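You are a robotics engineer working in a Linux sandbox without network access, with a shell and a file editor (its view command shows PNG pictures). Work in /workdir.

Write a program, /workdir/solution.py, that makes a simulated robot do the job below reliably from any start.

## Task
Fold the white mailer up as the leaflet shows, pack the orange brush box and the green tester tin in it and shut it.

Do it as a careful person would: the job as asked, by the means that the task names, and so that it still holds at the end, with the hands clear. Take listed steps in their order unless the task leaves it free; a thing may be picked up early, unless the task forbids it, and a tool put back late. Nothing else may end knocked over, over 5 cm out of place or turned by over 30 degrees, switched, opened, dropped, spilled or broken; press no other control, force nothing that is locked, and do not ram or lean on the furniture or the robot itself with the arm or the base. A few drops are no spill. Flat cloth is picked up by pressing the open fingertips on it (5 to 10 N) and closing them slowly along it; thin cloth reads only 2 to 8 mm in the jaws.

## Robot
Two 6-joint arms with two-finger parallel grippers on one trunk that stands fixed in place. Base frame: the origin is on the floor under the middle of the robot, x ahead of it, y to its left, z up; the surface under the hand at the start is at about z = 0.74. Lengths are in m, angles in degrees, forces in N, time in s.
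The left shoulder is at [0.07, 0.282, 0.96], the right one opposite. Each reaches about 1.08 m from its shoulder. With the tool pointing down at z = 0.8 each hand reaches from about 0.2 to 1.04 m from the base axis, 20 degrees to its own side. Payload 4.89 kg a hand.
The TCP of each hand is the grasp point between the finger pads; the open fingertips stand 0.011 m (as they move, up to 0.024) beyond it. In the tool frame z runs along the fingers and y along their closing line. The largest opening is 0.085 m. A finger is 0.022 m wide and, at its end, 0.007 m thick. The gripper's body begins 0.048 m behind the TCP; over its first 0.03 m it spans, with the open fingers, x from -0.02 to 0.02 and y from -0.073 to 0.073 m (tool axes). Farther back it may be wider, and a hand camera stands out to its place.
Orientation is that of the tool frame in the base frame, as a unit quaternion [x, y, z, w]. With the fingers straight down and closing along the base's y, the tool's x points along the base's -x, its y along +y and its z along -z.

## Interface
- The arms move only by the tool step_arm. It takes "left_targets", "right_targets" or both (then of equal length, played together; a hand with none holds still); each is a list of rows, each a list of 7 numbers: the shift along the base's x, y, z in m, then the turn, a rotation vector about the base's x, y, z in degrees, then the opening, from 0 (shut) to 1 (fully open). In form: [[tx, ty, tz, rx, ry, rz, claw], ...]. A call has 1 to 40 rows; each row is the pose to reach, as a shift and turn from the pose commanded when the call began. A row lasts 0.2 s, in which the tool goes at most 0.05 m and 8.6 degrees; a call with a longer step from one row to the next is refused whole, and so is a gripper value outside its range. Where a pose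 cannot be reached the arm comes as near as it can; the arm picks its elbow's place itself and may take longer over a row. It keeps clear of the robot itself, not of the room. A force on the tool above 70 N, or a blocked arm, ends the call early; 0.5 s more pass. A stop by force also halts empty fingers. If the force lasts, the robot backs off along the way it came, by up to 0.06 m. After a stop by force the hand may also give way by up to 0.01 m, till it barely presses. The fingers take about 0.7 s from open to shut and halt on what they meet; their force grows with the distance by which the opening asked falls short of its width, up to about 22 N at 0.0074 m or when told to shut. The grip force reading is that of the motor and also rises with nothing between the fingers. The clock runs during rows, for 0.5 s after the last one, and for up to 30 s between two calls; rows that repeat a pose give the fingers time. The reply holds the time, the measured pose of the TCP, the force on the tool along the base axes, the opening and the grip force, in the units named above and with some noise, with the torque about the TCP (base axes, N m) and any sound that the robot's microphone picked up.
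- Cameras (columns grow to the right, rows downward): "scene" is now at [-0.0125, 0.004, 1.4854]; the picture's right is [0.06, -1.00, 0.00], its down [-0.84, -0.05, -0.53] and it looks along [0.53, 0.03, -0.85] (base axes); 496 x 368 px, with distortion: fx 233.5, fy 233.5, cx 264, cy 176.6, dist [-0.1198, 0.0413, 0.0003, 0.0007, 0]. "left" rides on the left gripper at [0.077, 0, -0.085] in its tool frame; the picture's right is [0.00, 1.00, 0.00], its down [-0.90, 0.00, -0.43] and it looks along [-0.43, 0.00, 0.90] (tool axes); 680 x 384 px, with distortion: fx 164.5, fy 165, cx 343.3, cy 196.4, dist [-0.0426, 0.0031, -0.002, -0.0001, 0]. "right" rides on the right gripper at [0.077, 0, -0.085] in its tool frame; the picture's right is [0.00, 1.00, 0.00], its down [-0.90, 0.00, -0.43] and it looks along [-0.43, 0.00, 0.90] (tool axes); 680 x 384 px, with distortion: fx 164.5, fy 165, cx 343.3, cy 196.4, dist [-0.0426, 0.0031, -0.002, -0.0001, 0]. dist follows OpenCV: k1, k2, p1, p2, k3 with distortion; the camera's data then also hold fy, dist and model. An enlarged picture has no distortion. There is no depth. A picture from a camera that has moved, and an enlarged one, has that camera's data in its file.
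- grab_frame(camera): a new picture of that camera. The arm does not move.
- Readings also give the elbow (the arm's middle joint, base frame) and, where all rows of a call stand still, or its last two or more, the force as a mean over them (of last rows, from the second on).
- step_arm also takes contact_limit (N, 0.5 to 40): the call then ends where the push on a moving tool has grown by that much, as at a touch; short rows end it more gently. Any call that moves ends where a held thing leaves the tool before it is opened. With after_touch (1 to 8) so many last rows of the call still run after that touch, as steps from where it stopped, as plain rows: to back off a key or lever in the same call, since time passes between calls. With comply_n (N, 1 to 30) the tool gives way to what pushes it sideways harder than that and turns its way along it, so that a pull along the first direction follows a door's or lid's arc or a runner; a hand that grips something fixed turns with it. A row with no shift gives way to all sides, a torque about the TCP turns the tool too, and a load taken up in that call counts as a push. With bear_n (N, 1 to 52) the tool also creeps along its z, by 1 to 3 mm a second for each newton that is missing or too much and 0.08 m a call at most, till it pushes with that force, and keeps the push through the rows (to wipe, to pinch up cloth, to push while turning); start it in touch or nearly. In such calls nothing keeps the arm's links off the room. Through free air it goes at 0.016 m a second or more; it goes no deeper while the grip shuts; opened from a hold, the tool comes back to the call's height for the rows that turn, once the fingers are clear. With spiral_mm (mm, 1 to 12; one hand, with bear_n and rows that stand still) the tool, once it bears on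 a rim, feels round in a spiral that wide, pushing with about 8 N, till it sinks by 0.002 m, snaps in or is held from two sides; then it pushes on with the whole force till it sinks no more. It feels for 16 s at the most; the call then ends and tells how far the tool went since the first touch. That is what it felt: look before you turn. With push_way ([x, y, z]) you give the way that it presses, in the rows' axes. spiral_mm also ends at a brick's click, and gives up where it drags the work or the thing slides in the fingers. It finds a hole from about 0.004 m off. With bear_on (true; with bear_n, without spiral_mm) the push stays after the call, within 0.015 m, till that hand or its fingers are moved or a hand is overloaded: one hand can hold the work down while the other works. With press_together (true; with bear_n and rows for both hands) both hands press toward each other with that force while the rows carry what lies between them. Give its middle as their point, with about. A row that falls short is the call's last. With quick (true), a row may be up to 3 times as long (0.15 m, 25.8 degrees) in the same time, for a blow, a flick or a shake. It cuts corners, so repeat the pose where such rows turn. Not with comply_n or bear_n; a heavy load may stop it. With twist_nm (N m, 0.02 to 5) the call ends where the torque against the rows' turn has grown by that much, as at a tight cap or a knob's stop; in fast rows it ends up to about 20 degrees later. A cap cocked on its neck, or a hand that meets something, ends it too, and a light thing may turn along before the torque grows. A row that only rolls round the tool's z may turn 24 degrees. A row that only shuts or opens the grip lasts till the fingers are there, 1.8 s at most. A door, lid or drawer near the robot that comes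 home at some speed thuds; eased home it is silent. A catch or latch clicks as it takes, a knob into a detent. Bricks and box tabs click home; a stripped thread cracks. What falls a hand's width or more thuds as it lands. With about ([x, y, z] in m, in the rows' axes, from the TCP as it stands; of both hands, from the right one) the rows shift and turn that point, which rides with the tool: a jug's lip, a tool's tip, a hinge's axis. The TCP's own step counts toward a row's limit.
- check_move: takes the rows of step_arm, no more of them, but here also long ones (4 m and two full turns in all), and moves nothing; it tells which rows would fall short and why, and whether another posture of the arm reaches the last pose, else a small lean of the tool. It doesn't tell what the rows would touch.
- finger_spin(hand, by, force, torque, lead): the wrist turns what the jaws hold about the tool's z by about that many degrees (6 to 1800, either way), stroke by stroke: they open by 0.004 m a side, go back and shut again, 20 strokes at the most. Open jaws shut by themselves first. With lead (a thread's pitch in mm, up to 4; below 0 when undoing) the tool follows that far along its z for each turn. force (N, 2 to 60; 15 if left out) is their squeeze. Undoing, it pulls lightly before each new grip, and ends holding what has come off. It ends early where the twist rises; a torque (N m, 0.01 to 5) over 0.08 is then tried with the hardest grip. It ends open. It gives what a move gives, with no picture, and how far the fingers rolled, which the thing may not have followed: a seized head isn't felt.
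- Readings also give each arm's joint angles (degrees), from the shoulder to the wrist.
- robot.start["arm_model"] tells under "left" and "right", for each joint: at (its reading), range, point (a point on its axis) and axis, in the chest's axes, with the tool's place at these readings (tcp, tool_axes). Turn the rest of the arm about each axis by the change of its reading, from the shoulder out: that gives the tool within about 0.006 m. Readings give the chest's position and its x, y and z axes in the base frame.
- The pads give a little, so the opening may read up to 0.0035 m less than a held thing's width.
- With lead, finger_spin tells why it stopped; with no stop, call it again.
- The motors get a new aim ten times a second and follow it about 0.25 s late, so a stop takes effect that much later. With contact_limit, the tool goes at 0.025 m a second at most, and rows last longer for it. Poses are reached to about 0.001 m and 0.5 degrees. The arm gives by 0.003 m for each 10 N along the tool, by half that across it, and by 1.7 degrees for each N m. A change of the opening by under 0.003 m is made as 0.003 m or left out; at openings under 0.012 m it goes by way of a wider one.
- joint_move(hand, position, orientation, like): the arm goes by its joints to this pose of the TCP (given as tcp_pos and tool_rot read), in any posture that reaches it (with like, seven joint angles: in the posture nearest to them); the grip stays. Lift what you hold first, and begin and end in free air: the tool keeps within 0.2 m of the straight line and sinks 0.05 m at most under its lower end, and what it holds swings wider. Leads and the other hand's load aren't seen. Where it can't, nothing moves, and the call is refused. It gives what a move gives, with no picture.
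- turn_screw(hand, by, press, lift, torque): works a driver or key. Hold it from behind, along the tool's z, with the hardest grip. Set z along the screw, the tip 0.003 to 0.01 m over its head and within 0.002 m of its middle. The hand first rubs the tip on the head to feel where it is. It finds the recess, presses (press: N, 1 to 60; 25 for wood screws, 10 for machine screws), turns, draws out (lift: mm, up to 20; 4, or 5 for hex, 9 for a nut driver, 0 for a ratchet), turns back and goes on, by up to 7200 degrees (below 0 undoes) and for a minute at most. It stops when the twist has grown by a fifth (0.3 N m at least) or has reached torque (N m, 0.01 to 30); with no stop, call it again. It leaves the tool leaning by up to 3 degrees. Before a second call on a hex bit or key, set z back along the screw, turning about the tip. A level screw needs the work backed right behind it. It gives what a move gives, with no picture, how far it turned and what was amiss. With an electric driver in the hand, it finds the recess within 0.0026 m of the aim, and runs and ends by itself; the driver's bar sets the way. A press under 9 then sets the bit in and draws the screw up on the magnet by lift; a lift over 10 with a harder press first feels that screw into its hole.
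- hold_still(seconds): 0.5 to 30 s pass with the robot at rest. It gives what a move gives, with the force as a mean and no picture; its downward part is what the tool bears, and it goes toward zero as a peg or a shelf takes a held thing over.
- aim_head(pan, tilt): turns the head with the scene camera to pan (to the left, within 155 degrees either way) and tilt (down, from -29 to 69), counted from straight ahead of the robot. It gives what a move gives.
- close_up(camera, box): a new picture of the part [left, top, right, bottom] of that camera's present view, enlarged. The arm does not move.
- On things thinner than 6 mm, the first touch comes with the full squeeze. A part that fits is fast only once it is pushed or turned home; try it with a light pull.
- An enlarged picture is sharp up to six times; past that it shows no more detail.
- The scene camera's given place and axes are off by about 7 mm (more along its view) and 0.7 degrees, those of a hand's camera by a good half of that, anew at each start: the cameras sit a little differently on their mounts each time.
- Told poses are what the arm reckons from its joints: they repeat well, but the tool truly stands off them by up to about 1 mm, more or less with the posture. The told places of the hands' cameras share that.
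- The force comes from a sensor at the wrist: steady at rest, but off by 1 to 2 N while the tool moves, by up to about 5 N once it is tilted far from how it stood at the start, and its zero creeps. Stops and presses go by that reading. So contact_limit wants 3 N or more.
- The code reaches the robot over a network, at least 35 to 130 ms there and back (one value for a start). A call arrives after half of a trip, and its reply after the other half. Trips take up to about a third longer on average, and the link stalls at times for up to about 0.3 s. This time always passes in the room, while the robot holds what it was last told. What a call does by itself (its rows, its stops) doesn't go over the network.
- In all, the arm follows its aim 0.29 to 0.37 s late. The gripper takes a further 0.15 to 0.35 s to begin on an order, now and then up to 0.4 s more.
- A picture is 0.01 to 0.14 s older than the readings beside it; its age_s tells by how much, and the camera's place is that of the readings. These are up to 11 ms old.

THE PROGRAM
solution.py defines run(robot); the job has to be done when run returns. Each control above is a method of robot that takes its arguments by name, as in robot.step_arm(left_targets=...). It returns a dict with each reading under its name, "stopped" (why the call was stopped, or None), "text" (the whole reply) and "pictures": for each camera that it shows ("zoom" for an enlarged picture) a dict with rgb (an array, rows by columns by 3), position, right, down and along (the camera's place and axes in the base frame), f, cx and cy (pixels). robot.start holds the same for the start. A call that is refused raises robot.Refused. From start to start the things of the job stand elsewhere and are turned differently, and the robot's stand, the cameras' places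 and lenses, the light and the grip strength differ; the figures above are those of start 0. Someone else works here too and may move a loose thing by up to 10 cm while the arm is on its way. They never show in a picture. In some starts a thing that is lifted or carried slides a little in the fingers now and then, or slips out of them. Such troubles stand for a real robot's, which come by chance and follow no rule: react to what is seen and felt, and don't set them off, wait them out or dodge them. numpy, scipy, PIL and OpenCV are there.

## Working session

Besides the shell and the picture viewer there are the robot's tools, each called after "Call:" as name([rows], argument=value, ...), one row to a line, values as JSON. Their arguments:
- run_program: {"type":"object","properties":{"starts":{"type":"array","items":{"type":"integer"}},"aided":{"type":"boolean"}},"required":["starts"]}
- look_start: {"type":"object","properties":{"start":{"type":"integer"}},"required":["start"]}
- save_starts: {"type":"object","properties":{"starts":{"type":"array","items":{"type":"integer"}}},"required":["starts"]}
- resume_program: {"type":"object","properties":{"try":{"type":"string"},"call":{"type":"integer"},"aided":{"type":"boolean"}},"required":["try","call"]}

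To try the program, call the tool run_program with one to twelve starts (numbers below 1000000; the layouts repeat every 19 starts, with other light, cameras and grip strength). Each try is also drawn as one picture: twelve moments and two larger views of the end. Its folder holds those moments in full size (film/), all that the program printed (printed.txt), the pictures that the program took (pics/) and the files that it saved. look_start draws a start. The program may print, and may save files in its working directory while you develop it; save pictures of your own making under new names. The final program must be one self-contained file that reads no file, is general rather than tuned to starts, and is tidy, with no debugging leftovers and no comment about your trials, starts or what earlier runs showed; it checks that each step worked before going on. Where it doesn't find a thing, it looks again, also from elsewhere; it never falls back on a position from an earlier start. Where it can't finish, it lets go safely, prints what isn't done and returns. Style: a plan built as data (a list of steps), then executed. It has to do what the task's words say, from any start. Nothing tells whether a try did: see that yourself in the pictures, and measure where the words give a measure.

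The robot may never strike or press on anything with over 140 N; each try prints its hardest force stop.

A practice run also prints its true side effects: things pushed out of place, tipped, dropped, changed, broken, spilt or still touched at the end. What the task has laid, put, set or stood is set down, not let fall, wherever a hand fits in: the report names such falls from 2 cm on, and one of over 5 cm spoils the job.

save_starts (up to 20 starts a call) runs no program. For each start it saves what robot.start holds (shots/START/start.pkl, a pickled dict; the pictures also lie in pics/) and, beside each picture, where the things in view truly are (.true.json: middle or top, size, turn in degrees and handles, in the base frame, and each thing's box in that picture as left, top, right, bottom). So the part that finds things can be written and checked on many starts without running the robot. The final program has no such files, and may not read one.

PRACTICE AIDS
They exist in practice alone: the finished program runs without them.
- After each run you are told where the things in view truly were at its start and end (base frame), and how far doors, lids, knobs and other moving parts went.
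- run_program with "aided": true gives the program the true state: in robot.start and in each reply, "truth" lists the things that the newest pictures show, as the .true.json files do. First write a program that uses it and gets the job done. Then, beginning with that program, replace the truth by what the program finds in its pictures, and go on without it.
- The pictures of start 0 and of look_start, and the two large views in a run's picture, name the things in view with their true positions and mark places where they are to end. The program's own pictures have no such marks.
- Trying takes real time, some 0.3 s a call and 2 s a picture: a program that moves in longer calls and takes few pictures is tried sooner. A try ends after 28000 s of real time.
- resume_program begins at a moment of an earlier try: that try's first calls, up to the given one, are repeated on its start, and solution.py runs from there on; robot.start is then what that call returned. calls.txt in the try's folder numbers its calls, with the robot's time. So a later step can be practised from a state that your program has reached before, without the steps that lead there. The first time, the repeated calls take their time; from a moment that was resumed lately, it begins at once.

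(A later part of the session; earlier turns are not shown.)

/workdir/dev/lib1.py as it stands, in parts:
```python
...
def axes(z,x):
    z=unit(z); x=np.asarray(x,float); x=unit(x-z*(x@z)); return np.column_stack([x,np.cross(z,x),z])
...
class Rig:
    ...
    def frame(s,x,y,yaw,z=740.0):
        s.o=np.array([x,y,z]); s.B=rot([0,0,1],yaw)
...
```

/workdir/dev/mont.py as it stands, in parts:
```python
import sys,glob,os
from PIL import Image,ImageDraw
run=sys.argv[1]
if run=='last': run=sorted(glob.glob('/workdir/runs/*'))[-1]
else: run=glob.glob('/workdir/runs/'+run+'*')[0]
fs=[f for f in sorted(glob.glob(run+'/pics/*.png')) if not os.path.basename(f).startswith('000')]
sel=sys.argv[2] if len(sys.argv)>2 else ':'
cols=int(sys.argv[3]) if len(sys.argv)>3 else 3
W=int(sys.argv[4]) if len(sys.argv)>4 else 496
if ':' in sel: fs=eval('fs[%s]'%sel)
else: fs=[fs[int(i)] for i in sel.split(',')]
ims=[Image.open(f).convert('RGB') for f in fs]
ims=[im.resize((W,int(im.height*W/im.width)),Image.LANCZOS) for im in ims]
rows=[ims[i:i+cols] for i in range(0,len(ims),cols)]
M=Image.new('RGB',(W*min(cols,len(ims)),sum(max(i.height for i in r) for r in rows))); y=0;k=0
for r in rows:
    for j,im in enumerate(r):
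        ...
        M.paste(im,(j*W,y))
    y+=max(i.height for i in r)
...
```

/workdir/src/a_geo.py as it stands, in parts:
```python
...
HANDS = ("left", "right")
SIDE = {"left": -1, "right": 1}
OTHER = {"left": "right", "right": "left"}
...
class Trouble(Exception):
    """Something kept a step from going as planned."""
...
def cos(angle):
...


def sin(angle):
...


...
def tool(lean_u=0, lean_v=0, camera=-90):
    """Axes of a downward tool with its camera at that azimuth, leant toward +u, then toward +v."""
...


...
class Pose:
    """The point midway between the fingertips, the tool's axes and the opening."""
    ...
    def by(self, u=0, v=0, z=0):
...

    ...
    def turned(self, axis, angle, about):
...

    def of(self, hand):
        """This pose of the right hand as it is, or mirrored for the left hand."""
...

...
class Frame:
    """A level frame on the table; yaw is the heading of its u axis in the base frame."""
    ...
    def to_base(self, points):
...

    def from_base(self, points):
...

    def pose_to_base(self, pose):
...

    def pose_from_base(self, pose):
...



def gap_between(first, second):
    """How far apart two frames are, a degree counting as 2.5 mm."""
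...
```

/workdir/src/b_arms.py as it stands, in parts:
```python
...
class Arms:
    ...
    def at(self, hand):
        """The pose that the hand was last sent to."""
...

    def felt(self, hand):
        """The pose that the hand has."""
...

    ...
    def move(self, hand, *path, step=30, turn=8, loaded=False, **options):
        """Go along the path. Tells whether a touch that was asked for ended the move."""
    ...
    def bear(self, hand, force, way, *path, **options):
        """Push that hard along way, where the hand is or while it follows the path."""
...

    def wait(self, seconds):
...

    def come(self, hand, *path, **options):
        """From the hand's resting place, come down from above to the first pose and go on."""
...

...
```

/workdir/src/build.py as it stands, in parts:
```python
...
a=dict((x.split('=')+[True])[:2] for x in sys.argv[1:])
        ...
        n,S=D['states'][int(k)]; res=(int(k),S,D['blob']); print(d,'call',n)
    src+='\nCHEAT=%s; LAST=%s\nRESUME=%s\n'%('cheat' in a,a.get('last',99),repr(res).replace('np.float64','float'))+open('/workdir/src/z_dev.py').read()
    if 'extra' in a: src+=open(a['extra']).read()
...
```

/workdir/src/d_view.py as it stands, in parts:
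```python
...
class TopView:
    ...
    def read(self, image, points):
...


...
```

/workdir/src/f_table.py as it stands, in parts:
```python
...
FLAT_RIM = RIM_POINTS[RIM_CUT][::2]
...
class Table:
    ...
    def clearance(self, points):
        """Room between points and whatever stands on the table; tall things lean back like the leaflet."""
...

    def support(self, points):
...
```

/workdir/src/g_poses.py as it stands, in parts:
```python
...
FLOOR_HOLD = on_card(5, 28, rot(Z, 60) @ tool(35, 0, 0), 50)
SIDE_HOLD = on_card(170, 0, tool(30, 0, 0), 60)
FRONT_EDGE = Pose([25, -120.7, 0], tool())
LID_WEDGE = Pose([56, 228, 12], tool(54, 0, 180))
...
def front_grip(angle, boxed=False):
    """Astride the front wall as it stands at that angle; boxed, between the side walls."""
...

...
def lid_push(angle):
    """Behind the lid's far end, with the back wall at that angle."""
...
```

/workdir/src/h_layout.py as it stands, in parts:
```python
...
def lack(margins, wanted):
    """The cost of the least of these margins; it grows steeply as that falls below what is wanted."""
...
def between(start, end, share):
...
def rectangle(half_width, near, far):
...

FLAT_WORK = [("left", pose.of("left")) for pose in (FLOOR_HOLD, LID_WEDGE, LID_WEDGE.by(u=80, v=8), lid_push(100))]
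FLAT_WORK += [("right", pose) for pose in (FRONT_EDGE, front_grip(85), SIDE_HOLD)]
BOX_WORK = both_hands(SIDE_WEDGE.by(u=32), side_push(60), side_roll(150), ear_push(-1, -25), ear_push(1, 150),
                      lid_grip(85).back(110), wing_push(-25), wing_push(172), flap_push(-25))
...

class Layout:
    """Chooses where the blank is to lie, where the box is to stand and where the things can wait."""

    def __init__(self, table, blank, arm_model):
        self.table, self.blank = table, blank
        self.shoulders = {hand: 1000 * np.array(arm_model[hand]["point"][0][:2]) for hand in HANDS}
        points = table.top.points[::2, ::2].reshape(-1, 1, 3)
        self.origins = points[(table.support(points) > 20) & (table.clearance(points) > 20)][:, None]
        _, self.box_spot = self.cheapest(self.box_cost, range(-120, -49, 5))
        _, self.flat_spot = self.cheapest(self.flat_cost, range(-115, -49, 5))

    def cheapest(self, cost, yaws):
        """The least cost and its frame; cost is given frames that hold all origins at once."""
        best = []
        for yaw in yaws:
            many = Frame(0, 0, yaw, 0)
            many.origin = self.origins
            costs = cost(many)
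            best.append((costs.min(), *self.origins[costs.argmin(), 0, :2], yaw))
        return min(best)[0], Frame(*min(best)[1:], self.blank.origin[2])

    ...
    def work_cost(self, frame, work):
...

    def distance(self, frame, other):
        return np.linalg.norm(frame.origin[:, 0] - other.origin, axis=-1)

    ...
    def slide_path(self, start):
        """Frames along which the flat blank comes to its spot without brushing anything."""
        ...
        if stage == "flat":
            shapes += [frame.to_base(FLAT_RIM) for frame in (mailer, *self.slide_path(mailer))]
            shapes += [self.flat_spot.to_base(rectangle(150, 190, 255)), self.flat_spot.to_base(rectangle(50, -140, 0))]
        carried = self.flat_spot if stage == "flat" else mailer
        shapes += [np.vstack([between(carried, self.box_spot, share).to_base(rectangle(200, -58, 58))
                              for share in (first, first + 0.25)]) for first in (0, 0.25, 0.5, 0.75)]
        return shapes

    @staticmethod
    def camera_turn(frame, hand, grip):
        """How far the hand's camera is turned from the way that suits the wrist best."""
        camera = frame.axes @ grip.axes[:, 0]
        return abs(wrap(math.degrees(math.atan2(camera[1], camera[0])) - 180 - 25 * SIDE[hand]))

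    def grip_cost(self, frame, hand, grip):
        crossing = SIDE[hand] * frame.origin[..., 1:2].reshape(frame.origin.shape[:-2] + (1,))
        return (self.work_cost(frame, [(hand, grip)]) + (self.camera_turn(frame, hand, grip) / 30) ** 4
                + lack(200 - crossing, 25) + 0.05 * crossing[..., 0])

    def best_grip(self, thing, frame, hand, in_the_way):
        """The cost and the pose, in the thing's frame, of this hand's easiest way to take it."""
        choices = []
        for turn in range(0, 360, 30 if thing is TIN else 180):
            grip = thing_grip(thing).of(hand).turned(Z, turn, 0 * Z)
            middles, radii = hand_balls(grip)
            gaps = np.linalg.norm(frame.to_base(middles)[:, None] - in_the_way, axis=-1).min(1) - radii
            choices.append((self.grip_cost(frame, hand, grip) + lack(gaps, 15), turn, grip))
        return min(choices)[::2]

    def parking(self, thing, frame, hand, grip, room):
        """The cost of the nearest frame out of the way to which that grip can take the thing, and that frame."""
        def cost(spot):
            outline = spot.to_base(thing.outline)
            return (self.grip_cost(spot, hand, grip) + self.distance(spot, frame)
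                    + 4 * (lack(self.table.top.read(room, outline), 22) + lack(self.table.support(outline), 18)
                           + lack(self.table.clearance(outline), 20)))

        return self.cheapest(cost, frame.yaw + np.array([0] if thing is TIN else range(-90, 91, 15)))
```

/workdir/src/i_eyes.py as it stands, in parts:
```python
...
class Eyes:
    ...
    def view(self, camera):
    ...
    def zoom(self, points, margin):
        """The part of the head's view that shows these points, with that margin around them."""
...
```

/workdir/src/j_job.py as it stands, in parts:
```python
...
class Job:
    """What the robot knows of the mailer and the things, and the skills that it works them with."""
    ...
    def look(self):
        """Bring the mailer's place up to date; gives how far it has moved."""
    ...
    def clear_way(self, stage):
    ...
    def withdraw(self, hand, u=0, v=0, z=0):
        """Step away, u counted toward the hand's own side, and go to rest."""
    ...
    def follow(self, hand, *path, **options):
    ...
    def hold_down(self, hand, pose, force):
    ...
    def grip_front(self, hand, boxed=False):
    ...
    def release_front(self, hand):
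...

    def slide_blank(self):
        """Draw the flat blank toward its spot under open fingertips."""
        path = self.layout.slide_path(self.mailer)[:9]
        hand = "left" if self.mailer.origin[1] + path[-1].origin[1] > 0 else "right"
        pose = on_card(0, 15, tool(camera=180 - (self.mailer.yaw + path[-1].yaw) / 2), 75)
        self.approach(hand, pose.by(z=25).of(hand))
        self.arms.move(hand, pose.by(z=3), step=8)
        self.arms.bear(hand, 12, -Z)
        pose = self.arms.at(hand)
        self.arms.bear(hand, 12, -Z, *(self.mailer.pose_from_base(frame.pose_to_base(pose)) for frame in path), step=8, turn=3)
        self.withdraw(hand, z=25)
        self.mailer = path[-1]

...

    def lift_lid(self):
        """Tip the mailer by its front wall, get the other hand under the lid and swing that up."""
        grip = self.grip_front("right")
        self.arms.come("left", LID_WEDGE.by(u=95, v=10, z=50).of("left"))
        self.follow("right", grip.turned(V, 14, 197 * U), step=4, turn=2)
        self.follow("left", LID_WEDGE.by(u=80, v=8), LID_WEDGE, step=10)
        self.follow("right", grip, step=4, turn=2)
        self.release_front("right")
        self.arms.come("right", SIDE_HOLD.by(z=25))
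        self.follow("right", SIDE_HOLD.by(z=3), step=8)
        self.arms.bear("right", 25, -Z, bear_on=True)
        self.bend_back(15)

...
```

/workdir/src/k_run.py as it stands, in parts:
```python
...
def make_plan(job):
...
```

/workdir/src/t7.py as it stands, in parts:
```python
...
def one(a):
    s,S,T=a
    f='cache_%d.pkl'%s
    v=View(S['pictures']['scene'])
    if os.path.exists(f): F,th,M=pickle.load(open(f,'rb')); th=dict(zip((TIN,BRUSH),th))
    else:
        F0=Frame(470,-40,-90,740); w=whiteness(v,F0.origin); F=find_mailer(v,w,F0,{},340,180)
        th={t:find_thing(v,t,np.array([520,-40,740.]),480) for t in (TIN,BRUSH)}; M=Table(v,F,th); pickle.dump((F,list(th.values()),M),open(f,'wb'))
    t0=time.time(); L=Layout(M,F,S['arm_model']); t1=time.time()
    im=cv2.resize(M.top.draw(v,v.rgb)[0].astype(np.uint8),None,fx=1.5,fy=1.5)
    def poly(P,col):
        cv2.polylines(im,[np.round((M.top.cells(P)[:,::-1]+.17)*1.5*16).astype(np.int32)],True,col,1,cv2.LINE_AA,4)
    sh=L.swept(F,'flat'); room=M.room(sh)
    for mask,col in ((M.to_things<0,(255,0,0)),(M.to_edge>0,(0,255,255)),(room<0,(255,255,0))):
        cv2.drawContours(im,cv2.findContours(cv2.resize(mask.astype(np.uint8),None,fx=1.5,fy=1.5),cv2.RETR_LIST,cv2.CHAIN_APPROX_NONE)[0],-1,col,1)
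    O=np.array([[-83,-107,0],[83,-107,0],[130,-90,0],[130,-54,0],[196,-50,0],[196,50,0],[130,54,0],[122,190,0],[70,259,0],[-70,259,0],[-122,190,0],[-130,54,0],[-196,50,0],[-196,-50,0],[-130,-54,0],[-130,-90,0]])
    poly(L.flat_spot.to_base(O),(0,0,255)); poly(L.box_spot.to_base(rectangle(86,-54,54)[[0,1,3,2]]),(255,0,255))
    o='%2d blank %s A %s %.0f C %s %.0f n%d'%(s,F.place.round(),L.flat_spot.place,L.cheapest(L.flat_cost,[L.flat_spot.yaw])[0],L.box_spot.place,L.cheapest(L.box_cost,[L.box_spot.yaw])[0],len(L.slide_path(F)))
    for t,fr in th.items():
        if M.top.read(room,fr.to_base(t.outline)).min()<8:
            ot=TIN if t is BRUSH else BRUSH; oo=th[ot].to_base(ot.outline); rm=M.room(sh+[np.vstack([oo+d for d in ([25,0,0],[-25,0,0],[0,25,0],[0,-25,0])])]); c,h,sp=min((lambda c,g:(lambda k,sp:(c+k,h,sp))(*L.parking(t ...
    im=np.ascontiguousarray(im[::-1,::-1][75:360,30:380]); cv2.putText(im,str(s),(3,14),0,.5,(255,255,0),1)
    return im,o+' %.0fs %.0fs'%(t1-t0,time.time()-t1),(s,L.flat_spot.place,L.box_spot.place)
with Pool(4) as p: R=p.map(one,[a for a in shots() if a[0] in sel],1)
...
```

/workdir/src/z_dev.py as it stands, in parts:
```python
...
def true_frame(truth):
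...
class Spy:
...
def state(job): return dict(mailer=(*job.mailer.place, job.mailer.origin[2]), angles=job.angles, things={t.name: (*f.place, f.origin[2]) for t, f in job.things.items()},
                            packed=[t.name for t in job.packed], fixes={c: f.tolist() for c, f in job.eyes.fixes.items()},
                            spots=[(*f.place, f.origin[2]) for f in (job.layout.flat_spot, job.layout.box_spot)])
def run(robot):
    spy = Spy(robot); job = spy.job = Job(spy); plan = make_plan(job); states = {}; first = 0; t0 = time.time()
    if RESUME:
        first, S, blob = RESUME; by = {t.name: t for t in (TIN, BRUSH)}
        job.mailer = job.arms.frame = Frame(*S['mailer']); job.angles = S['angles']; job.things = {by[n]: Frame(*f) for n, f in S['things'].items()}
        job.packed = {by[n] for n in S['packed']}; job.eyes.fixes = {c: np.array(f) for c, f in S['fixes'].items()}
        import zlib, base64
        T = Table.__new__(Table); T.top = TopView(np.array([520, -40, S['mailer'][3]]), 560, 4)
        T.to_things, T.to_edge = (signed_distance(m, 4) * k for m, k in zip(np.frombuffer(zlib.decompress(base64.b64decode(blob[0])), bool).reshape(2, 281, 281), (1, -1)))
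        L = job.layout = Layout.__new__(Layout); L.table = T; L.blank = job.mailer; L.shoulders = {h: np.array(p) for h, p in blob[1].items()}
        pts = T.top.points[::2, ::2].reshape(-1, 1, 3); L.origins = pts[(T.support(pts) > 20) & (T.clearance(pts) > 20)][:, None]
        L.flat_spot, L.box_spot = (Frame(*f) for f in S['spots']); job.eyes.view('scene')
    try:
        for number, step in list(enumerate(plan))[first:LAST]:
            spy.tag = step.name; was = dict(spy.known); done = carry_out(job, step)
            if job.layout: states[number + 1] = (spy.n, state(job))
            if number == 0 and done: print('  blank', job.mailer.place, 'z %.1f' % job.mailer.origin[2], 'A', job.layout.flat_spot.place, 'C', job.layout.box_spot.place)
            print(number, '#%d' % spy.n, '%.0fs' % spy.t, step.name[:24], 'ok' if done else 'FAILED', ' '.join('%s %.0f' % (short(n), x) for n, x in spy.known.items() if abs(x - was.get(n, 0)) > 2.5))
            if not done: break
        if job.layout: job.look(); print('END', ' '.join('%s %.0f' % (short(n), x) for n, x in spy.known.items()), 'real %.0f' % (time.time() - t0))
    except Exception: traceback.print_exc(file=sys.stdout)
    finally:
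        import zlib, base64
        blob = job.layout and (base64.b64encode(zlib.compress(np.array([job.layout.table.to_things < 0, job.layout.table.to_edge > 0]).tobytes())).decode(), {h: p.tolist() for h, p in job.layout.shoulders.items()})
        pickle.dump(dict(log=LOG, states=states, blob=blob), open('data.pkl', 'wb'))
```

```bash
cd /workdir/src; python3 - <<'E'
s=open('h_layout.py').read()
i=s.index('FLAT_WORK = '); j=s.index('BOX_WORK = ')
s=s[:i]+'''FLAT_WORK = [("left", pose.of("left")) for pose in (LID_WEDGE, LID_WEDGE.by(u=80, v=8), lid_push(100))]
FLAT_WORK += [("right", front_grip(85)), ("right", SIDE_HOLD)]
'''+s[j:]
i=s.index('class Layout'); j=s.index('    def cheapest')
s=s[:i]+'''class Layout:
    """Chooses where the mailer is to be while its lid lies flat and once that is up, and where things can wait."""

    def __init__(self, table, blank, arm_model):
        self.table, self.blank = table, blank
        self.shoulders = {hand: 1000 * np.array(arm_model[hand]["point"][0][:2]) for hand in HANDS}
        points = table.top.points[::2, ::2].reshape(-1, 1, 3)
        self.origins = points[(table.support(points) > 20) & (table.clearance(points) > 20)][:, None]
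        self.spots, self.least = {}, {}
        for stage in ("box", "flat"):
            self.least[stage], self.spots[stage] = self.cheapest(partial(self.spot_cost, stage), range(-115, -49, 5))

'''+s[j:]
i=s.index('    def distance('); j=s.index('    @staticmethod\n    def camera_turn')
s=s[:i]+'''    @staticmethod
    def distance(frame, other):
        return np.linalg.norm(frame.to_base([0 * Z])[..., 0, :] - other.origin, axis=-1)

    def spot_cost(self, stage, frame):
        if stage == "flat":
            work, outline, feet = FLAT_WORK, FLAT_RIM, [[-70, -50, 0], [-70, 100, 0], [90, -50, 0], [197, -20, 0], [197, 48, 0]]
            liking = 0.1 * self.distance(frame, self.spots["box"]) + 0.02 * (frame.yaw + 90) ** 2
        else:
            work, outline, feet = BOX_WORK, rectangle(200, -55, 55), [[-90, -60, 0], [-90, 60, 0], [197, -48, 0], [197, 48, 0]]
            liking = 0.4 * self.distance(frame, Frame(480, 0, -90, self.blank.origin[2])) + 0.2 * (frame.yaw + 90) ** 2
        return (liking + self.work_cost(frame, work) + lack(self.table.support(frame.to_base(feet)), 15)
                + lack(self.table.clearance(frame.to_base(outline)), 15))

    def accepts(self, stage, frame):
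        """Whether the mailer can stay where it is for this stage; if so, that becomes its spot."""
        if self.spot_cost(stage, frame) > self.least[stage] + 15 and gap_between(frame, self.spots[stage]) > 8:
            return False
        self.spots[stage] = frame
        return True

    def carry_path(self, start, stage):
        """Frames along which the mailer comes to its spot without brushing anything."""
        end, outline = self.spots[stage], FLAT_RIM if stage == "flat" else rectangle(200, -55, 55)
        count = math.ceil(max(abs(end.yaw - start.yaw) / 12, np.linalg.norm(end.origin - start.origin) / 50))
        path = []
        for straight in (between(start, end, i / count) for i in range(1, count)):
            path.append(self.cheapest(lambda frame: (
                lack(self.table.clearance(frame.to_base(outline)), 10) + self.distance(frame, straight)
                + lack(self.table.support(frame.to_base(rectangle(45, -25, 60))), 15)), [straight.yaw])[1])
        return path + [end]

    def swept(self, mailer, stage):
        """Convex shapes that cover all that the mailer and the hands will yet pass over."""
        flat, box = self.spots["flat"] if stage == "flat" else mailer, self.spots["box"]
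        shapes = [box.to_base(rectangle(245, -50, 50)), box.to_base(rectangle(150, -85, 200))]
        shapes += [frame.to_base(rectangle(205, -65, 65)) for frame in (flat, *self.carry_path(flat, "box"))]
        if stage == "flat":
            shapes += [frame.to_base(FLAT_RIM) for frame in (mailer, *self.carry_path(mailer, "flat"))]
            shapes += [flat.to_base(rectangle(150, 190, 255)), mailer.to_base(rectangle(50, -140, 0))]
        return shapes

'''+s[j:]
s=s.replace('''        crossing = SIDE[hand] * frame.origin[..., 1:2].reshape(frame.origin.shape[:-2] + (1,))
        return (self.work_cost(frame, [(hand, grip)]) + (self.camera_turn(frame, hand, grip) / 30) ** 4
                + lack(200 - crossing, 25) + 0.05 * crossing[..., 0])''','''        crossing = SIDE[hand] * frame.to_base([grip.tip])[..., 1]
        return (self.work_cost(frame, [(hand, grip)]) + (self.camera_turn(frame, hand, grip) / 30) ** 4
                + lack(200 - crossing, 25) + 0.05 * crossing[..., 0])''')
open('h_layout.py','w').write(s)

s=open('j_job.py').read()
i=s.index('    def slide_blank'); j=s.index('    def lift_lid')
s=s[:i]+'''    def carry_mailer(self, stage):
        """Take the mailer by its front wall toward its spot, a quarter turn at a time."""
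        path = [self.mailer, *self.layout.carry_path(self.mailer, stage)[:9]]
        hand = min(HANDS, key=lambda hand: sum(self.layout.grip_cost(frame, hand, front_grip(85).of(hand)) for frame in path))
        grip = self.grip_front(hand).of(hand)
        lifted = [self.mailer.pose_from_base(frame.pose_to_base(grip.by(z=2))) for frame in [self.mailer, *path[1:]]]
        self.arms.move(hand, *lifted, lifted[-1].by(z=-2), step=10, turn=3)
        self.arms.frame = self.mailer = path[-1]
        self.release_front(hand)

    def prepare(self, stage):
        """See to it that nothing is in the way and, once it has a wall to be held by, that the mailer is at its spot."""
        for _ in range(5):
            self.look()
            placed = self.layout.accepts(stage, self.mailer) or self.angles.get("front", 0) < 60
            self.clear_way(stage)
            if placed:
                return
            self.carry_mailer(stage)
        raise Trouble("the mailer does not come to its place")

    # ---- folding

    def raise_front(self):
        """Ride a fingertip up the front wall's edge, then push the wall over far enough to stay up."""
        arms, cost = self.arms, partial(self.layout.grip_cost, self.mailer)
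        hand = min(HANDS, key=lambda hand: cost(hand, FRONT_EDGE.of(hand)) + cost(OTHER[hand], FLOOR_HOLD.of(OTHER[hand]))
                   + SIDE[hand] * (self.mailer.axes @ FRONT_EDGE.tip)[1])
        self.hold_down(OTHER[hand], FLOOR_HOLD, 35)
        arms.come(hand, FRONT_EDGE.by(z=4).of(hand))
        self.follow(hand, FRONT_EDGE.by(z=-4), step=1, contact_limit=3)
        arms.bear(hand, 4, V, *[arms.at(hand).by(z=0.3)] * 7)
        arms.bear(hand, 11, V)
        self.ride_edge(hand, 0, 30, 11)
        arms.move(hand, arms.at(hand).by(v=-14))
        self.follow(hand, FRONT_EDGE.by(v=-3, z=12), FRONT_EDGE.by(z=1.5), step=8)
        arms.bear(hand, 4, V)
        self.ride_edge(hand, 11.5, 46, 5)
        self.follow(hand, *(Pose([25, v, z], tool()) for v, z in ((-60, 28), (-34, 28), (-27.5, 24))), step=4)
        arms.wait(10)
        self.follow(hand, Pose([25, -34, 30], tool()), Pose([25, -85, 45], tool()), step=10)
        self.withdraw(hand, v=-10, z=30)
        self.withdraw(OTHER[hand], z=25)
        self.angles["front"] = 85

    def ride_edge(self, hand, start, end, force):
        here = self.arms.at(hand)
        self.arms.bear(hand, force, V, *(here.by(v=53 * (cos(start) - cos(angle)), z=53 * (sin(angle) - sin(start)))
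                                         for angle in np.arange(start + 2.3, end, 2.3)))

'''+s[j:]
open('j_job.py','w').write(s)
s=open('z_dev.py').read()
s=s.replace("for f in (job.layout.flat_spot, job.layout.box_spot)]","for f in job.layout.spots.values()], least=job.layout.least")
s=s.replace("L.flat_spot, L.box_spot = (Frame(*f) for f in S['spots'])","L.spots = dict(zip(('box', 'flat'), (Frame(*f) for f in S['spots']))); L.least = S['least']")
s=s.replace("job.layout.flat_spot.place","job.layout.spots['flat'].place").replace("job.layout.box_spot.place","job.layout.spots['box'].place")
open('z_dev.py','w').write(s)
s=open('t7.py').read()
s=s.replace("L.flat_spot","L.spots['flat']").replace("L.box_spot","L.spots['box']").replace("L.cheapest(L.flat_cost,[L.spots['flat'].yaw])[0]","L.least['flat']").replace("L.cheapest(L.box_cost,[L.spots['box'].yaw])[0]","L.least['box']").replace("L.slide_path(F)","L.carry_path(F,'flat')")
s=s.replace("t1=time.time()\n","t1=time.time(); acc=L.accepts('flat',F); st={h:round(L.grip_cost(F,h,FRONT_EDGE.of(h))+L.grip_cost(F,OTHER[h],FLOOR_HOLD.of(OTHER[h]))+SIDE[h]*(F.axes@FRONT_EDGE.tip)[1]) for h in HANDS}\n")
s=s.replace("o+' %.0fs %.0fs'%(t1-t0,time.time()-t1)","o+' %s %s'%(acc,st)")
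open('t7.py','w').write(s)
E
OMP_NUM_THREADS=1 python3 t7.py "range(19)"; ./build.py cheat
```

```text
 0 blank [390.  52. -97.] A [389.98  52.44 -97.33] 4 C [480.   0. -90.] 0 n1 (22) gre:l 47 (47) ora:r 50 True {'left': 244, 'right': 370}
 1 blank [424.  31. -86.] A [423.64  30.8  -86.22] 3 C [480.   0. -95.] 5 n1 (23) ora:r 6 True {'left': 372, 'right': 232}
 2 blank [ 403.   68. -113.] A [392.  32. -85.] 9 C [472.   0. -95.] 8 n3 (56) ora:r 75 False {'left': 104, 'right': 626}
 3 blank [346.  47. -64.] A [392.   0. -85.] 8 C [464.   0. -90.] 6 n2 (29) gre:l 51 (46) ora:r 31 False {'left': 720, 'right': 41}
 4 blank [ 465.  -19. -108.] A [480.   0. -90.] 0 C [480.   0. -90.] 0 n2 (51) ora:r 71 False {'left': 144, 'right': 537}
 5 blank [ 422.   76. -127.] A [440.   8. -80.] 5 C [472.  16. -90.] 9 n4 (-3) gre:l 25 (-14) ora:r 3 False {'left': 15, 'right': 929}
 6 blank [349.  31. -87.] A [348.94  31.01 -86.71] 10 C [480.   0. -90.] 0 n1 (40) gre:l 48 (16) ora:r 31 True {'left': 366, 'right': 237}
 7 blank [374.  58. -84.] A [360. -24. -85.] 8 C [432.   0. -90.] 19 n2 (28) gre:l 49 (-18) ora:r 4 False {'left': 406, 'right': 205}
 8 blank [483.  35. -62.] A [480.   0. -90.] 0 C [480.   0. -90.] 0 n3 (88) gre:l 112 False {'left': 759, 'right': 28}
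 9 blank [541. -73.   7.] A [464.   0. -90.] 2 C [480.   0. -90.] 0 n9 (35) gre:l 53 False {'left': 1355, 'right': -90}
10 blank [452. -73. -59.] A [440.   0. -90.] 4 C [480.   0. -90.] 0 n3 (15) gre:l 34 False {'left': 822, 'right': 10}
11 blank [469.  60. -64.] A [480.   0. -85.] 0 C [480.   0. -90.] 0 n2 (41) gre:l 66 False {'left': 718, 'right': 42}
12 blank [439. 137. -57.] A [440.   0. -90.] 4 C [480.   0. -90.] 2 n3 (43) gre:l 71 (11) ora:r 35 False {'left': 2070, 'right': -1}
13 blank [481.   0. -56.] A [440.   0. -90.] 4 C [480.   0. -95.] 5 n3 (-4) gre:l 21 False {'left': 885, 'right': -7}
14 blank [601.  41. -45.] A [488.  64. -80.] 8 C [544.  64. -90.] 36 n3 (104) gre:l 120 False {'left': 14012, 'right': -60}
15 blank [324.  46. -63.] A [336. 128. -90.] 14 C [480. 128. -85.] 56 n3 (568) gre:l 398 (5) ora:r 4 False {'left': 745, 'right': 33}
16 blank [ 374. -132. -118.] A [384.  40. -85.] 10 C [472.   0. -90.] 3 n4 (437) gre:r 453 False {'left': 71, 'right': 719}
17 blank [ 541.  -58. -127.] A [480.   0. -90.] 0 C [480.   0. -90.] 0 n4 (73) gre:l 87 False {'left': 17, 'right': 5202}
18 blank [ 350. -156.  -83.] A [360.  16. -85.] 7 C [424.   0. -90.] 22 n4 (524) gre:r 531 False {'left': 420, 'right': 471}
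1623 lines
```

Call:
run_program(starts=[0,9], aided=true)

```text
start 0: the program ran to its end; ended at 370 s after 166 calls; force stops 3, the hardest at 101 N; side effects: none; picture: runs/050_start0/film.png
truly, at the start (base frame, m): white mailer middle [0.388, 0.047, 0.741], turned -97.0 degrees; orange brush box middle [0.485, -0.24, 0.748], turned -40.0 degrees; white mailer inside top [0.392, 0.047, 0.742], turned -97.0 degrees; green tester tin middle [0.537, 0.221, 0.748], turned 90.0 degrees; white mailer right lid wing middle [0.536, -0.07, 0.741], turned to 0.0 degrees (shut 90.0, open 0.0); white mailer right back ear middle [0.453, -0.069, 0.741], turned to 0.0 degrees (shut 90.0, open 0.0); white mailer left lid wing middle [0.561, 0.123, 0.741], turned to 0.0 degrees (shut 90.0, open 0.0); white mailer tuck flap middle [0.622, 0.017, 0.741], turned to -0.0 degrees (shut 90.0, open 0.0); white mailer lid middle [0.547, 0.027, 0.741], turned to -0.0 degrees (shut 90.0, open 0.0); white mailer right inner wall middle [0.366, -0.122, 0.741], turned to 0.0 degrees (shut 90.0, open 0.0); white mailer right wall top middle [0.37, -0.094, 0.741], turned to 0.0 degrees (shut 90.0, open 0.0); white mailer left back ear middle [0.48, 0.143, 0.741], turned to 0.0 degrees (shut 90.0, open 0.0); white mailer right outer wall middle [0.374, -0.065, 0.741], turned to -0.0 degrees (shut 90.0, open 0.0); grey outer cup middle [0.525, -0.435, 0.772], turned -90.0 degrees; mailer leaflet middle [0.818, 0.009, 0.873], turned -91.0 degrees; white mailer left inner wall middle [0.41, 0.217, 0.741], turned to 0.0 degrees (shut 90.0, open 0.0)
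truly, at the end (base frame, m): white mailer middle [0.479, 0.0, 0.741], turned -90.0 degrees; orange brush box middle [0.488, -0.287, 0.748], turned 4.0 degrees; white mailer inside top [0.483, 0.0, 0.742], turned -90.0 degrees; green tester tin middle [0.585, 0.231, 0.748], turned 90.0 degrees; white cup liner middle [0.435, -0.43, 0.769], turned -90.0 degrees; green strainer middle [0.345, -0.435, 0.751], turned -90.0 degrees; grey outer cup middle [0.525, -0.435, 0.772], turned -90.0 degrees; yellow cup lid middle [0.355, -0.51, 0.758], turned -90.0 degrees; white mailer right inner wall middle [0.478, -0.171, 0.741], turned to 0.3 degrees (shut 90.0, open 0.0); white mailer left inner wall middle [0.48, 0.171, 0.742], turned to 0.5 degrees (shut 90.0, open 0.0); needle spring middle [0.35, -0.585, 0.758], turned -90.0 degrees; white mailer right front ear middle [0.421, -0.106, 0.766], turned to -6.2 degrees (shut 90.0, open 0.0); white mailer right wall top middle [0.478, -0.142, 0.741], turned to -0.2 degrees (shut 90.0, open 0.0); white mailer left front ear middle [0.422, 0.107, 0.766], turned to -6.2 degrees (shut 90.0, open 0.0); white mailer left wall top middle [0.48, 0.142, 0.741], turned to 0.5 degrees (shut 90.0, open 0.0); black cup collar middle [0.575, -0.53, 0.748], turned 90.0 degrees
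truly, parts that move: white mailer right lid wing turns from 90 (shut) to 0 (open) degrees: 0 at the start, 0 to 1.2 on the way, 1.1 at the end; white mailer right back ear turns from 90 (shut) to 0 (open) degrees: 0 at the start, 0 to 2.1 on the way, 1.1 at the end; white mailer left lid wing turns from 90 (shut) to 0 (open) degrees: 0 at the start, 0 to 2.8 on the way, 0.6 at the end; white mailer tuck flap turns from 90 (shut) to 0 (open) degrees: -0 at the start, -0.1 to -0 on the way, -0.1 at the end; white mailer lid turns from 90 (shut) to 0 (open) degrees: -0 at the start, -0 to 0.8 on the way, 0.1 at the end; white mailer right inner wall turns from 90 (shut) to 0 (open) degrees: 0 at the start, 0 to 5 on the way, 0.3 at the end; white mailer right wall top turns from 90 (shut) to 0 (open) degrees: 0 at the start, -0.7 to 4.9 on the way, -0.2 at the end; white mailer left back ear turns from 90 (shut) to 0 (open) degrees: 0 at the start, 0 to 0.1 on the way, 0.1 at the end
  blank [388.4  46.9 -97.4] z 739.8 A [400. -16. -90.] C [480.   0. -90.]
0 #34 52s find the mailer and the  ok 
1 #82 163s raise the front wall ok 
  look83 [ 0.3 -0.2  0.1] Lfe 0/-6
  look87 [ 0.  -0.6 -0. ] Rfe 0/-6 Lfe 0/-6
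2 #109 245s lift the lid ok Lfe -6 front 86 Rfe -6
  look110 [ 9.1 -0.6  3. ] Lfe 0/-6
  look114 [ 44.8  36.  -16.3] front 95/86 Rfe 0/-6 Lfe 0/-6 back 85/-0
  look122 [-0.2  0.1  0. ] Rfe 0/-6 Lfe 0/-6
  look126 [-0.5  0.2  0.1] Rfe 0/-6
  !129 STOP stopped in row 24 (left hand): the force on the tool passed its limit at 101 N (the readings are from after th
stand the back wall up: the left hand was stopped: stopped in row 24 (left hand): the force on the tool passed its limit at 101 N (the readings are from after the stop); the commanded pose is now the measured one
  look137 [-0.6  0.5 -0.2] Rfe 0/-6 Lfe 0/-6
  look141 [-0.3  0.3 -0.1] Rfe 0/-6
  !144 STOP stopped in row 23 (left hand): the force on the tool passed its limit at 70 N (the readings are from after the
stand the back wall up: the left hand was stopped: stopped in row 23 (left hand): the force on the tool passed its limit at 70 N (the readings are from after the stop); the commanded pose is now the measured one
  look151 [-0.9  0.5 -0.4] Rfe 0/-6 Lfe 0/-6
  look155 [-0.6  0.2 -0. ] Rfe 0/-6
  !158 STOP stopped in row 24 (left hand): the force on the tool passed its limit at 98 N (the readings are from after the
stand the back wall up: the left hand was stopped: stopped in row 24 (left hand): the force on the tool passed its limit at 98 N (the readings are from after the stop); the commanded pose is now the measured one
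3 #165 370s stand the back wall up FAILED 
  look166 [-0.7  0.5 -0.4] Rfe 0/-6 Lfe 0/-6
END Linner 0 Ltop 0 Louter 0 Lfe -6 Lbe 0 Rinner 0 Lwing 0 back -0 lid 0 front 86 Rbe 1 Router 0 Rwing 1 Rtop -0 Rfe -6 flap -0 real 746

start 9: the program ran to its end; ended at 372 s after 167 calls; force stops 3, the hardest at 97 N; side effects: none; picture: runs/050_start9/film.png
truly, at the start (base frame, m): white mailer middle [0.524, -0.075, 0.741], turned 7.0 degrees; orange brush box middle [0.597, -0.255, 0.748], turned 13.0 degrees; white mailer inside top [0.523, -0.071, 0.742], turned 7.0 degrees; green tester tin middle [0.658, 0.156, 0.748], turned 120.0 degrees; grey outer cup middle [0.575, -0.485, 0.772], turned -90.0 degrees; white mailer right lid wing middle [0.601, 0.097, 0.741], turned to 0.0 degrees (shut 90.0, open 0.0); white mailer tuck flap middle [0.495, 0.159, 0.741], turned to -0.0 degrees (shut 90.0, open 0.0); white mailer right front ear middle [0.639, -0.14, 0.741], turned to -0.0 degrees (shut 90.0, open 0.0); white mailer front wall middle [0.534, -0.155, 0.741], turned to 0.0 degrees (shut 90.0, open 0.0); white mailer lid middle [0.504, 0.084, 0.741], turned to -0.0 degrees (shut 90.0, open 0.0); white cup liner middle [0.485, -0.48, 0.769], turned -90.0 degrees; white mailer right back ear middle [0.62, 0.016, 0.741], turned to 0.0 degrees (shut 90.0, open 0.0); mailer leaflet middle [0.83, -0.062, 0.873], turned -87.0 degrees; white mailer back wall middle [0.514, 0.005, 0.741], turned to -0.0 degrees (shut 90.0, open 0.0); white mailer left front ear middle [0.427, -0.166, 0.741], turned to -0.0 degrees (shut 90.0, open 0.0); white mailer right outer wall middle [0.636, -0.061, 0.741], turned to -0.0 degrees (shut 90.0, open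 0.0)
truly, at the end (base frame, m): white mailer middle [0.481, 0.001, 0.741], turned -89.0 degrees; orange brush box middle [0.597, -0.255, 0.748], turned 13.0 degrees; white mailer inside top [0.485, 0.001, 0.742], turned -89.0 degrees; green tester tin middle [0.684, 0.22, 0.748], turned 120.0 degrees; white cup liner middle [0.485, -0.48, 0.769], turned -90.0 degrees; green strainer middle [0.395, -0.485, 0.751], turned -90.0 degrees; yellow cup lid middle [0.405, -0.56, 0.758], turned -90.0 degrees; grey outer cup middle [0.575, -0.485, 0.772], turned -90.0 degrees; white mailer right inner wall middle [0.483, -0.17, 0.741], turned to 0.9 degrees (shut 90.0, open 0.0); white mailer left inner wall middle [0.479, 0.172, 0.741], turned to -0.5 degrees (shut 90.0, open 0.0); white mailer right front ear middle [0.424, -0.106, 0.766], turned to -9.2 degrees (shut 90.0, open 0.0); white mailer right wall top middle [0.483, -0.142, 0.741], turned to -1.0 degrees (shut 90.0, open 0.0); white mailer left front ear middle [0.421, 0.107, 0.766], turned to -9.4 degrees (shut 90.0, open 0.0); white mailer left wall top middle [0.48, 0.143, 0.741], turned to -0.4 degrees (shut 90.0, open 0.0); needle spring middle [0.4, -0.635, 0.758], turned -90.0 degrees; white mailer right outer wall middle [0.482, -0.112, 0.741], turned to 0.0 degrees (shut 90.0, open 0.0)
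truly, parts that move: white mailer right lid wing turns from 90 (shut) to 0 (open) degrees: 0 at the start, 0 to 1 on the way, 0.9 at the end; white mailer tuck flap turns from 90 (shut) to 0 (open) degrees: -0 at the start, -0 to 0.2 on the way, 0.1 at the end; white mailer right front ear turns from 90 (shut) to 0 (open) degrees: -0 at the start, -22.7 to -0 on the way, -9.2 at the end; white mailer front wall turns from 90 (shut) to 0 (open) degrees: 0 at the start, 0 to 147.2 on the way, 87.2 at the end; white mailer lid turns from 90 (shut) to 0 (open) degrees: -0 at the start, -0 to 0.8 on the way, 0 at the end; white mailer right back ear turns from 90 (shut) to 0 (open) degrees: 0 at the start, 0 to 2.4 on the way, 1.2 at the end; white mailer back wall turns from 90 (shut) to 0 (open) degrees: -0 at the start, -0.3 to 1.8 on the way, -0 at the end; white mailer left front ear turns from 90 (shut) to 0 (open) degrees: -0 at the start, -22.7 to -0 on the way, -9.4 at the end
  blank [524.  -75.1   7.1] z 740.3 A [448.   8. -90.] C [480.   0. -90.]
0 #34 51s find the mailer and the  ok 
1 #70 140s raise the front wall ok 
  look71 [0.2 0.1 0.2] Lfe 0/-10
  look75 [ 0.2 -0.1  0.1] Lfe 0/-10 Rfe 0/-10
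  look83 [ 0.9 -1.   0.1] Lfe 0/-10 Rfe 0/-10
  look87 [ 1.  -0.9  0. ] Rfe 0/-10 Lfe 0/-10
2 #109 252s lift the lid ok Lfe -10 front 87 Rfe -10
  look110 [ 1.2 -0.9  0.1] Lfe 0/-10 Rfe 0/-9
  look114 [-5.1  1.8  9.8] Lfe 0/-10 Rfe 0/-9 back 86/-0
  look122 [ 1.1 -0.9  0. ] Rfe 0/-9 Lfe 0/-10
  look126 [ 1.1 -1.   0.1] Rfe 0/-9 Lfe 0/-10
  !129 STOP stopped in row 23 (left hand): the force on the tool passed its limit at 78 N (the readings are from after the
stand the back wall up: the left hand was stopped: stopped in row 23 (left hand): the force on the tool passed its limit at 78 N (the readings are from after the stop); the commanded pose is now the measured one
  look137 [ 0.9 -0.8  0. ] Rfe 0/-9 Lfe 0/-10
  look141 [ 1.1 -0.8  0.1] Rfe 0/-9 Lfe 0/-10
  !144 STOP stopped in row 23 (left hand): the force on the tool passed its limit at 75 N (the readings are from after the
stand the back wall up: the left hand was stopped: stopped in row 23 (left hand): the force on the tool passed its limit at 75 N (the readings are from after the stop); the commanded pose is now the measured one
  look152 [ 1.  -0.7  0.1] Rfe 0/-9 Lfe 0/-9
  look156 [ 1.2 -0.8  0. ] Rfe 0/-9 Lfe 0/-9
  !159 STOP stopped in row 23 (left hand): the force on the tool passed its limit at 97 N (the readings are from after the
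stand the back wall up: the left hand was stopped: stopped in row 23 (left hand): the force on the tool passed its limit at 97 N (the readings are from after the stop); the commanded pose is now the measured one
3 #166 372s stand the back wall up FAILED 
  look167 [ 0.8 -1.1  0.1] Rfe 0/-9 Lfe 0/-9
END Lfe -9 flap 0 front 87 Linner -0 Ltop -0 Louter 0 Lwing 0 lid 0 Rwing 1 back -0 Rbe 1 Lbe 0 Router 0 Rtop -1 Rinner 1 Rfe -9 real 789
```

```bash
cd /workdir; ls runs/050_start0/film; sed -n 83,110p runs/050_start0/calls.txt | awk '{printf "%s:%s:%s ",$1,$2,substr($4,1,4)}'; cat > src/x1.py <<'E'
def run(robot):
    spy=Spy(robot); job=spy.job=Job(spy); a=job.arms; job.eyes.view('scene'); 
    job.eyes.zoom(np.array([[450,0,740.]]),150); a.frame=job.mailer=true_frame(spy.truth); job.angles={'front':86}
    def snap(t):
        job.eyes.zoom(job.mailer.to_base([[-60,170,30]]),130); T={t['name']:t for t in spy.truth}
        print(t,[(n[13:],job.mailer.from_base(np.array(T[n]['centre'])*1000)) for n in ('white mailer tuck flap','white mailer left lid wing','white mailer left inner wall') if n in T],a.felt('left').tip)
    grip = job.grip_front("right")
    a.come("left", LID_WEDGE.by(u=95, v=10, z=50).of("left"))
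    job.follow("right", grip.turned(V, 14, 197 * U), step=4, turn=2); snap('tilt')
    job.follow("left", LID_WEDGE.by(u=80, v=8), LID_WEDGE, step=10); snap('in')
    job.follow("right", grip, step=4, turn=2); snap('down')
    job.release_front('right'); snap('free')
E
cd src; ./build.py extra=x1.py
```

```text
00_0s.png
01_8s.png
02_29s.png
03_52s.png
04_72s.png
05_97s.png
06_121s.png
07_157s.png
08_201s.png
09_256s.png
10_300s.png
11_370s.png
83:163.1:clos 84:163.7:clos 85:164.0:clos 86:168.8:step 87:168.9:clos 88:170.8:step 89:173.1:step 90:177.5:step 91:180.3:step 92:184.1:step 93:186.8:step 94:188.6:step 95:190.6:step 96:192.8:step 97:196.3:step 98:200.7:step 99:202.1:step 100:204.5:step 101:213.2:step 102:217.8:step 103:228.4:hold 104:233.0:step 105:235.6:step 106:239.1:step 107:240.2:step 108:241.4:step 109:245.3:step 110:245.4:clos 1635 lines
```

Call:
resume_program(try="050_start0", call=82, aided=true)

```text
start 0: the program crashed; ended at 168 s after 4 calls; force stops 0; side effects: none; picture: runs/051_start0/film.png
truly, at the start (base frame, m): white mailer middle [0.388, 0.047, 0.741], turned -97.0 degrees; orange brush box middle [0.485, -0.24, 0.748], turned -40.0 degrees; white mailer inside top [0.392, 0.047, 0.742], turned -97.0 degrees; green tester tin middle [0.537, 0.221, 0.748], turned 90.0 degrees; white mailer right lid wing middle [0.536, -0.07, 0.741], turned to 0.0 degrees (shut 90.0, open 0.0); white mailer right back ear middle [0.453, -0.069, 0.741], turned to 0.0 degrees (shut 90.0, open 0.0); white mailer left lid wing middle [0.561, 0.123, 0.741], turned to 0.0 degrees (shut 90.0, open 0.0); white mailer tuck flap middle [0.622, 0.017, 0.741], turned to -0.0 degrees (shut 90.0, open 0.0); white mailer lid middle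 [0.547, 0.027, 0.741], turned to -0.0 degrees (shut 90.0, open 0.0); white mailer right inner wall middle [0.366, -0.122, 0.741], turned to 0.0 degrees (shut 90.0, open 0.0); white mailer right wall top middle [0.37, -0.094, 0.741], turned to 0.0 degrees (shut 90.0, open 0.0); white mailer left back ear middle [0.48, 0.143, 0.741], turned to 0.0 degrees (shut 90.0, open 0.0); white mailer right outer wall middle [0.374, -0.065, 0.741], turned to -0.0 degrees (shut 90.0, open 0.0); grey outer cup middle [0.525, -0.435, 0.772], turned -90.0 degrees; mailer leaflet middle [0.818, 0.009, 0.873], turned -91.0 degrees; white mailer left inner wall middle [0.41, 0.217, 0.741], turned to 0.0 degrees (shut 90.0, open 0.0)
truly, at the end (base frame, m): white mailer middle [0.39, 0.047, 0.741], turned -98.0 degrees; orange brush box middle [0.488, -0.287, 0.748], turned 4.0 degrees; white mailer inside top [0.394, 0.047, 0.742], turned -98.0 degrees; green tester tin middle [0.585, 0.231, 0.748], turned 90.0 degrees; white mailer front wall middle [0.336, 0.055, 0.768], turned to 86.5 degrees (shut 90.0, open 0.0); white mailer right front ear middle [0.319, -0.05, 0.766], turned to -6.3 degrees (shut 90.0, open 0.0); white mailer right outer wall middle [0.375, -0.065, 0.741], turned to 0.0 degrees (shut 90.0, open 0.0); white mailer right wall top middle [0.371, -0.094, 0.741], turned to -0.0 degrees (shut 90.0, open 0.0); white mailer right inner wall middle [0.367, -0.122, 0.741], turned to -0.0 degrees (shut 90.0, open 0.0); white mailer left front ear middle [0.348, 0.161, 0.766], turned to -6.3 degrees (shut 90.0, open 0.0); white mailer back wall middle [0.47, 0.036, 0.741], turned to 0.0 degrees (shut 90.0, open 0.0); white mailer right back ear middle [0.454, -0.069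, 0.741], turned to 0.1 degrees (shut 90.0, open 0.0); white mailer left outer wall middle [0.406, 0.159, 0.741], turned to 0.0 degrees (shut 90.0, open 0.0); white mailer left wall top middle [0.41, 0.188, 0.741], turned to -0.0 degrees (shut 90.0, open 0.0); white mailer left back ear middle [0.483, 0.142, 0.741], turned to 0.0 degrees (shut 90.0, open 0.0); white mailer lid middle [0.549, 0.025, 0.741], turned to -0.0 degrees (shut 90.0, open 0.0)
truly, parts that move: white mailer right lid wing turns from 90 (shut) to 0 (open) degrees: 0 at the start, 0 to 0 on the way, 0 at the end; white mailer right back ear turns from 90 (shut) to 0 (open) degrees: 0 at the start, 0 to 0.1 on the way, 0.1 at the end; white mailer left lid wing turns from 90 (shut) to 0 (open) degrees: 0 at the start, 0 to 0 on the way, 0 at the end; white mailer tuck flap turns from 90 (shut) to 0 (open) degrees: -0 at the start, -0 to -0 on the way, -0 at the end; white mailer lid turns from 90 (shut) to 0 (open) degrees: -0 at the start, -0 to -0 on the way, -0 at the end; white mailer right inner wall turns from 90 (shut) to 0 (open) degrees: 0 at the start, 0 to 0 on the way, -0 at the end; white mailer right wall top turns from 90 (shut) to 0 (open) degrees: 0 at the start, 0 to 0 on the way, -0 at the end; white mailer left back ear turns from 90 (shut) to 0 (open) degrees: 0 at the start, 0 to 0 on the way, 0 at the end
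  look4 [ 2.4  8.6 -0.6] Rfe 0/-6 Lfe 0/-6
Traceback (most recent call last):
  File "solution.py", line 1630, in run
    grip = job.grip_front("right")
  File "solution.py", line 1296, in grip_front
    self.approach(hand, pose.by(u=100, v=-40, z=110), pose.by(v=-8, z=70), pose.by(z=45))
    ~~~~~~~~~~~~~^^^^^^^^^^^^^^^^^^^^^^^^^^^^^^^^^^^^^^^^^^^^^^^^^^^^^^^^^^^^^^^^^^^^^^^^
  File "solution.py", line 1278, in approach
    raise Trouble("the mailer has been moved")
<run_path>.Trouble: the mailer has been moved
```

```bash
cd /workdir; python3 dev/mont.py last -4: 4 440
```

```text
/workdir/runs/051_start0 3 (1320, 327)
```

View /workdir/pics/m.png

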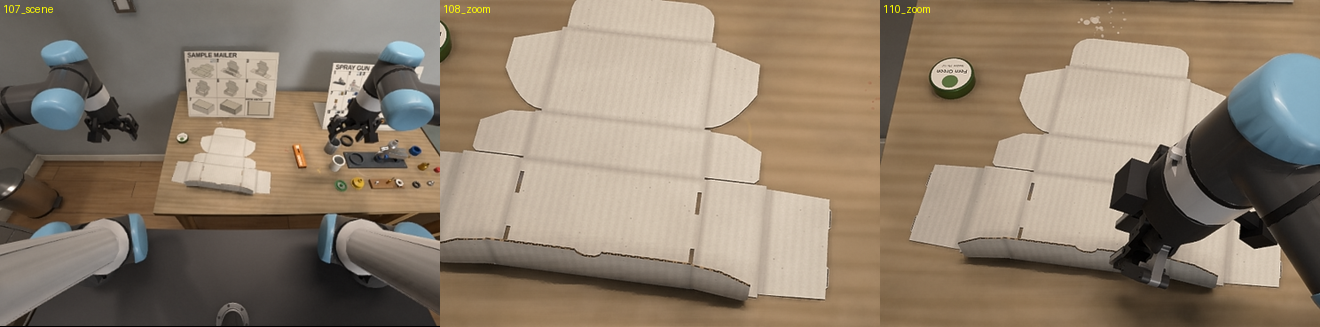

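```bash
cd /workdir/src; python3 - <<'E'
s=open('z_dev.py').read()
s=s.replace("""def run(robot):
    spy = Spy(robot); job = spy.job = Job(spy); plan = make_plan(job); states = {}; first = 0; t0 = time.time()
""","""def setup(robot):
    spy = Spy(robot); job = spy.job = Job(spy); first = 0
""")
s=s.replace("""    try:
        for number, step in list""","""    return spy, job, first
def run(robot):
    spy, job, first = setup(robot); plan = make_plan(job); states = {}; t0 = time.time()
    try:
        for number, step in list""")
open('z_dev.py','w').write(s)
s=open('x1.py').read().split('\n')
s[1:3]=["    spy,job,_=setup(robot); a=job.arms; job.look()"]
open('x1.py','w').write('\n'.join(s))
E
./build.py extra=x1.py from=050_start0:2
```

```text
/workdir/runs/050_start0 call 82
1637 lines
```

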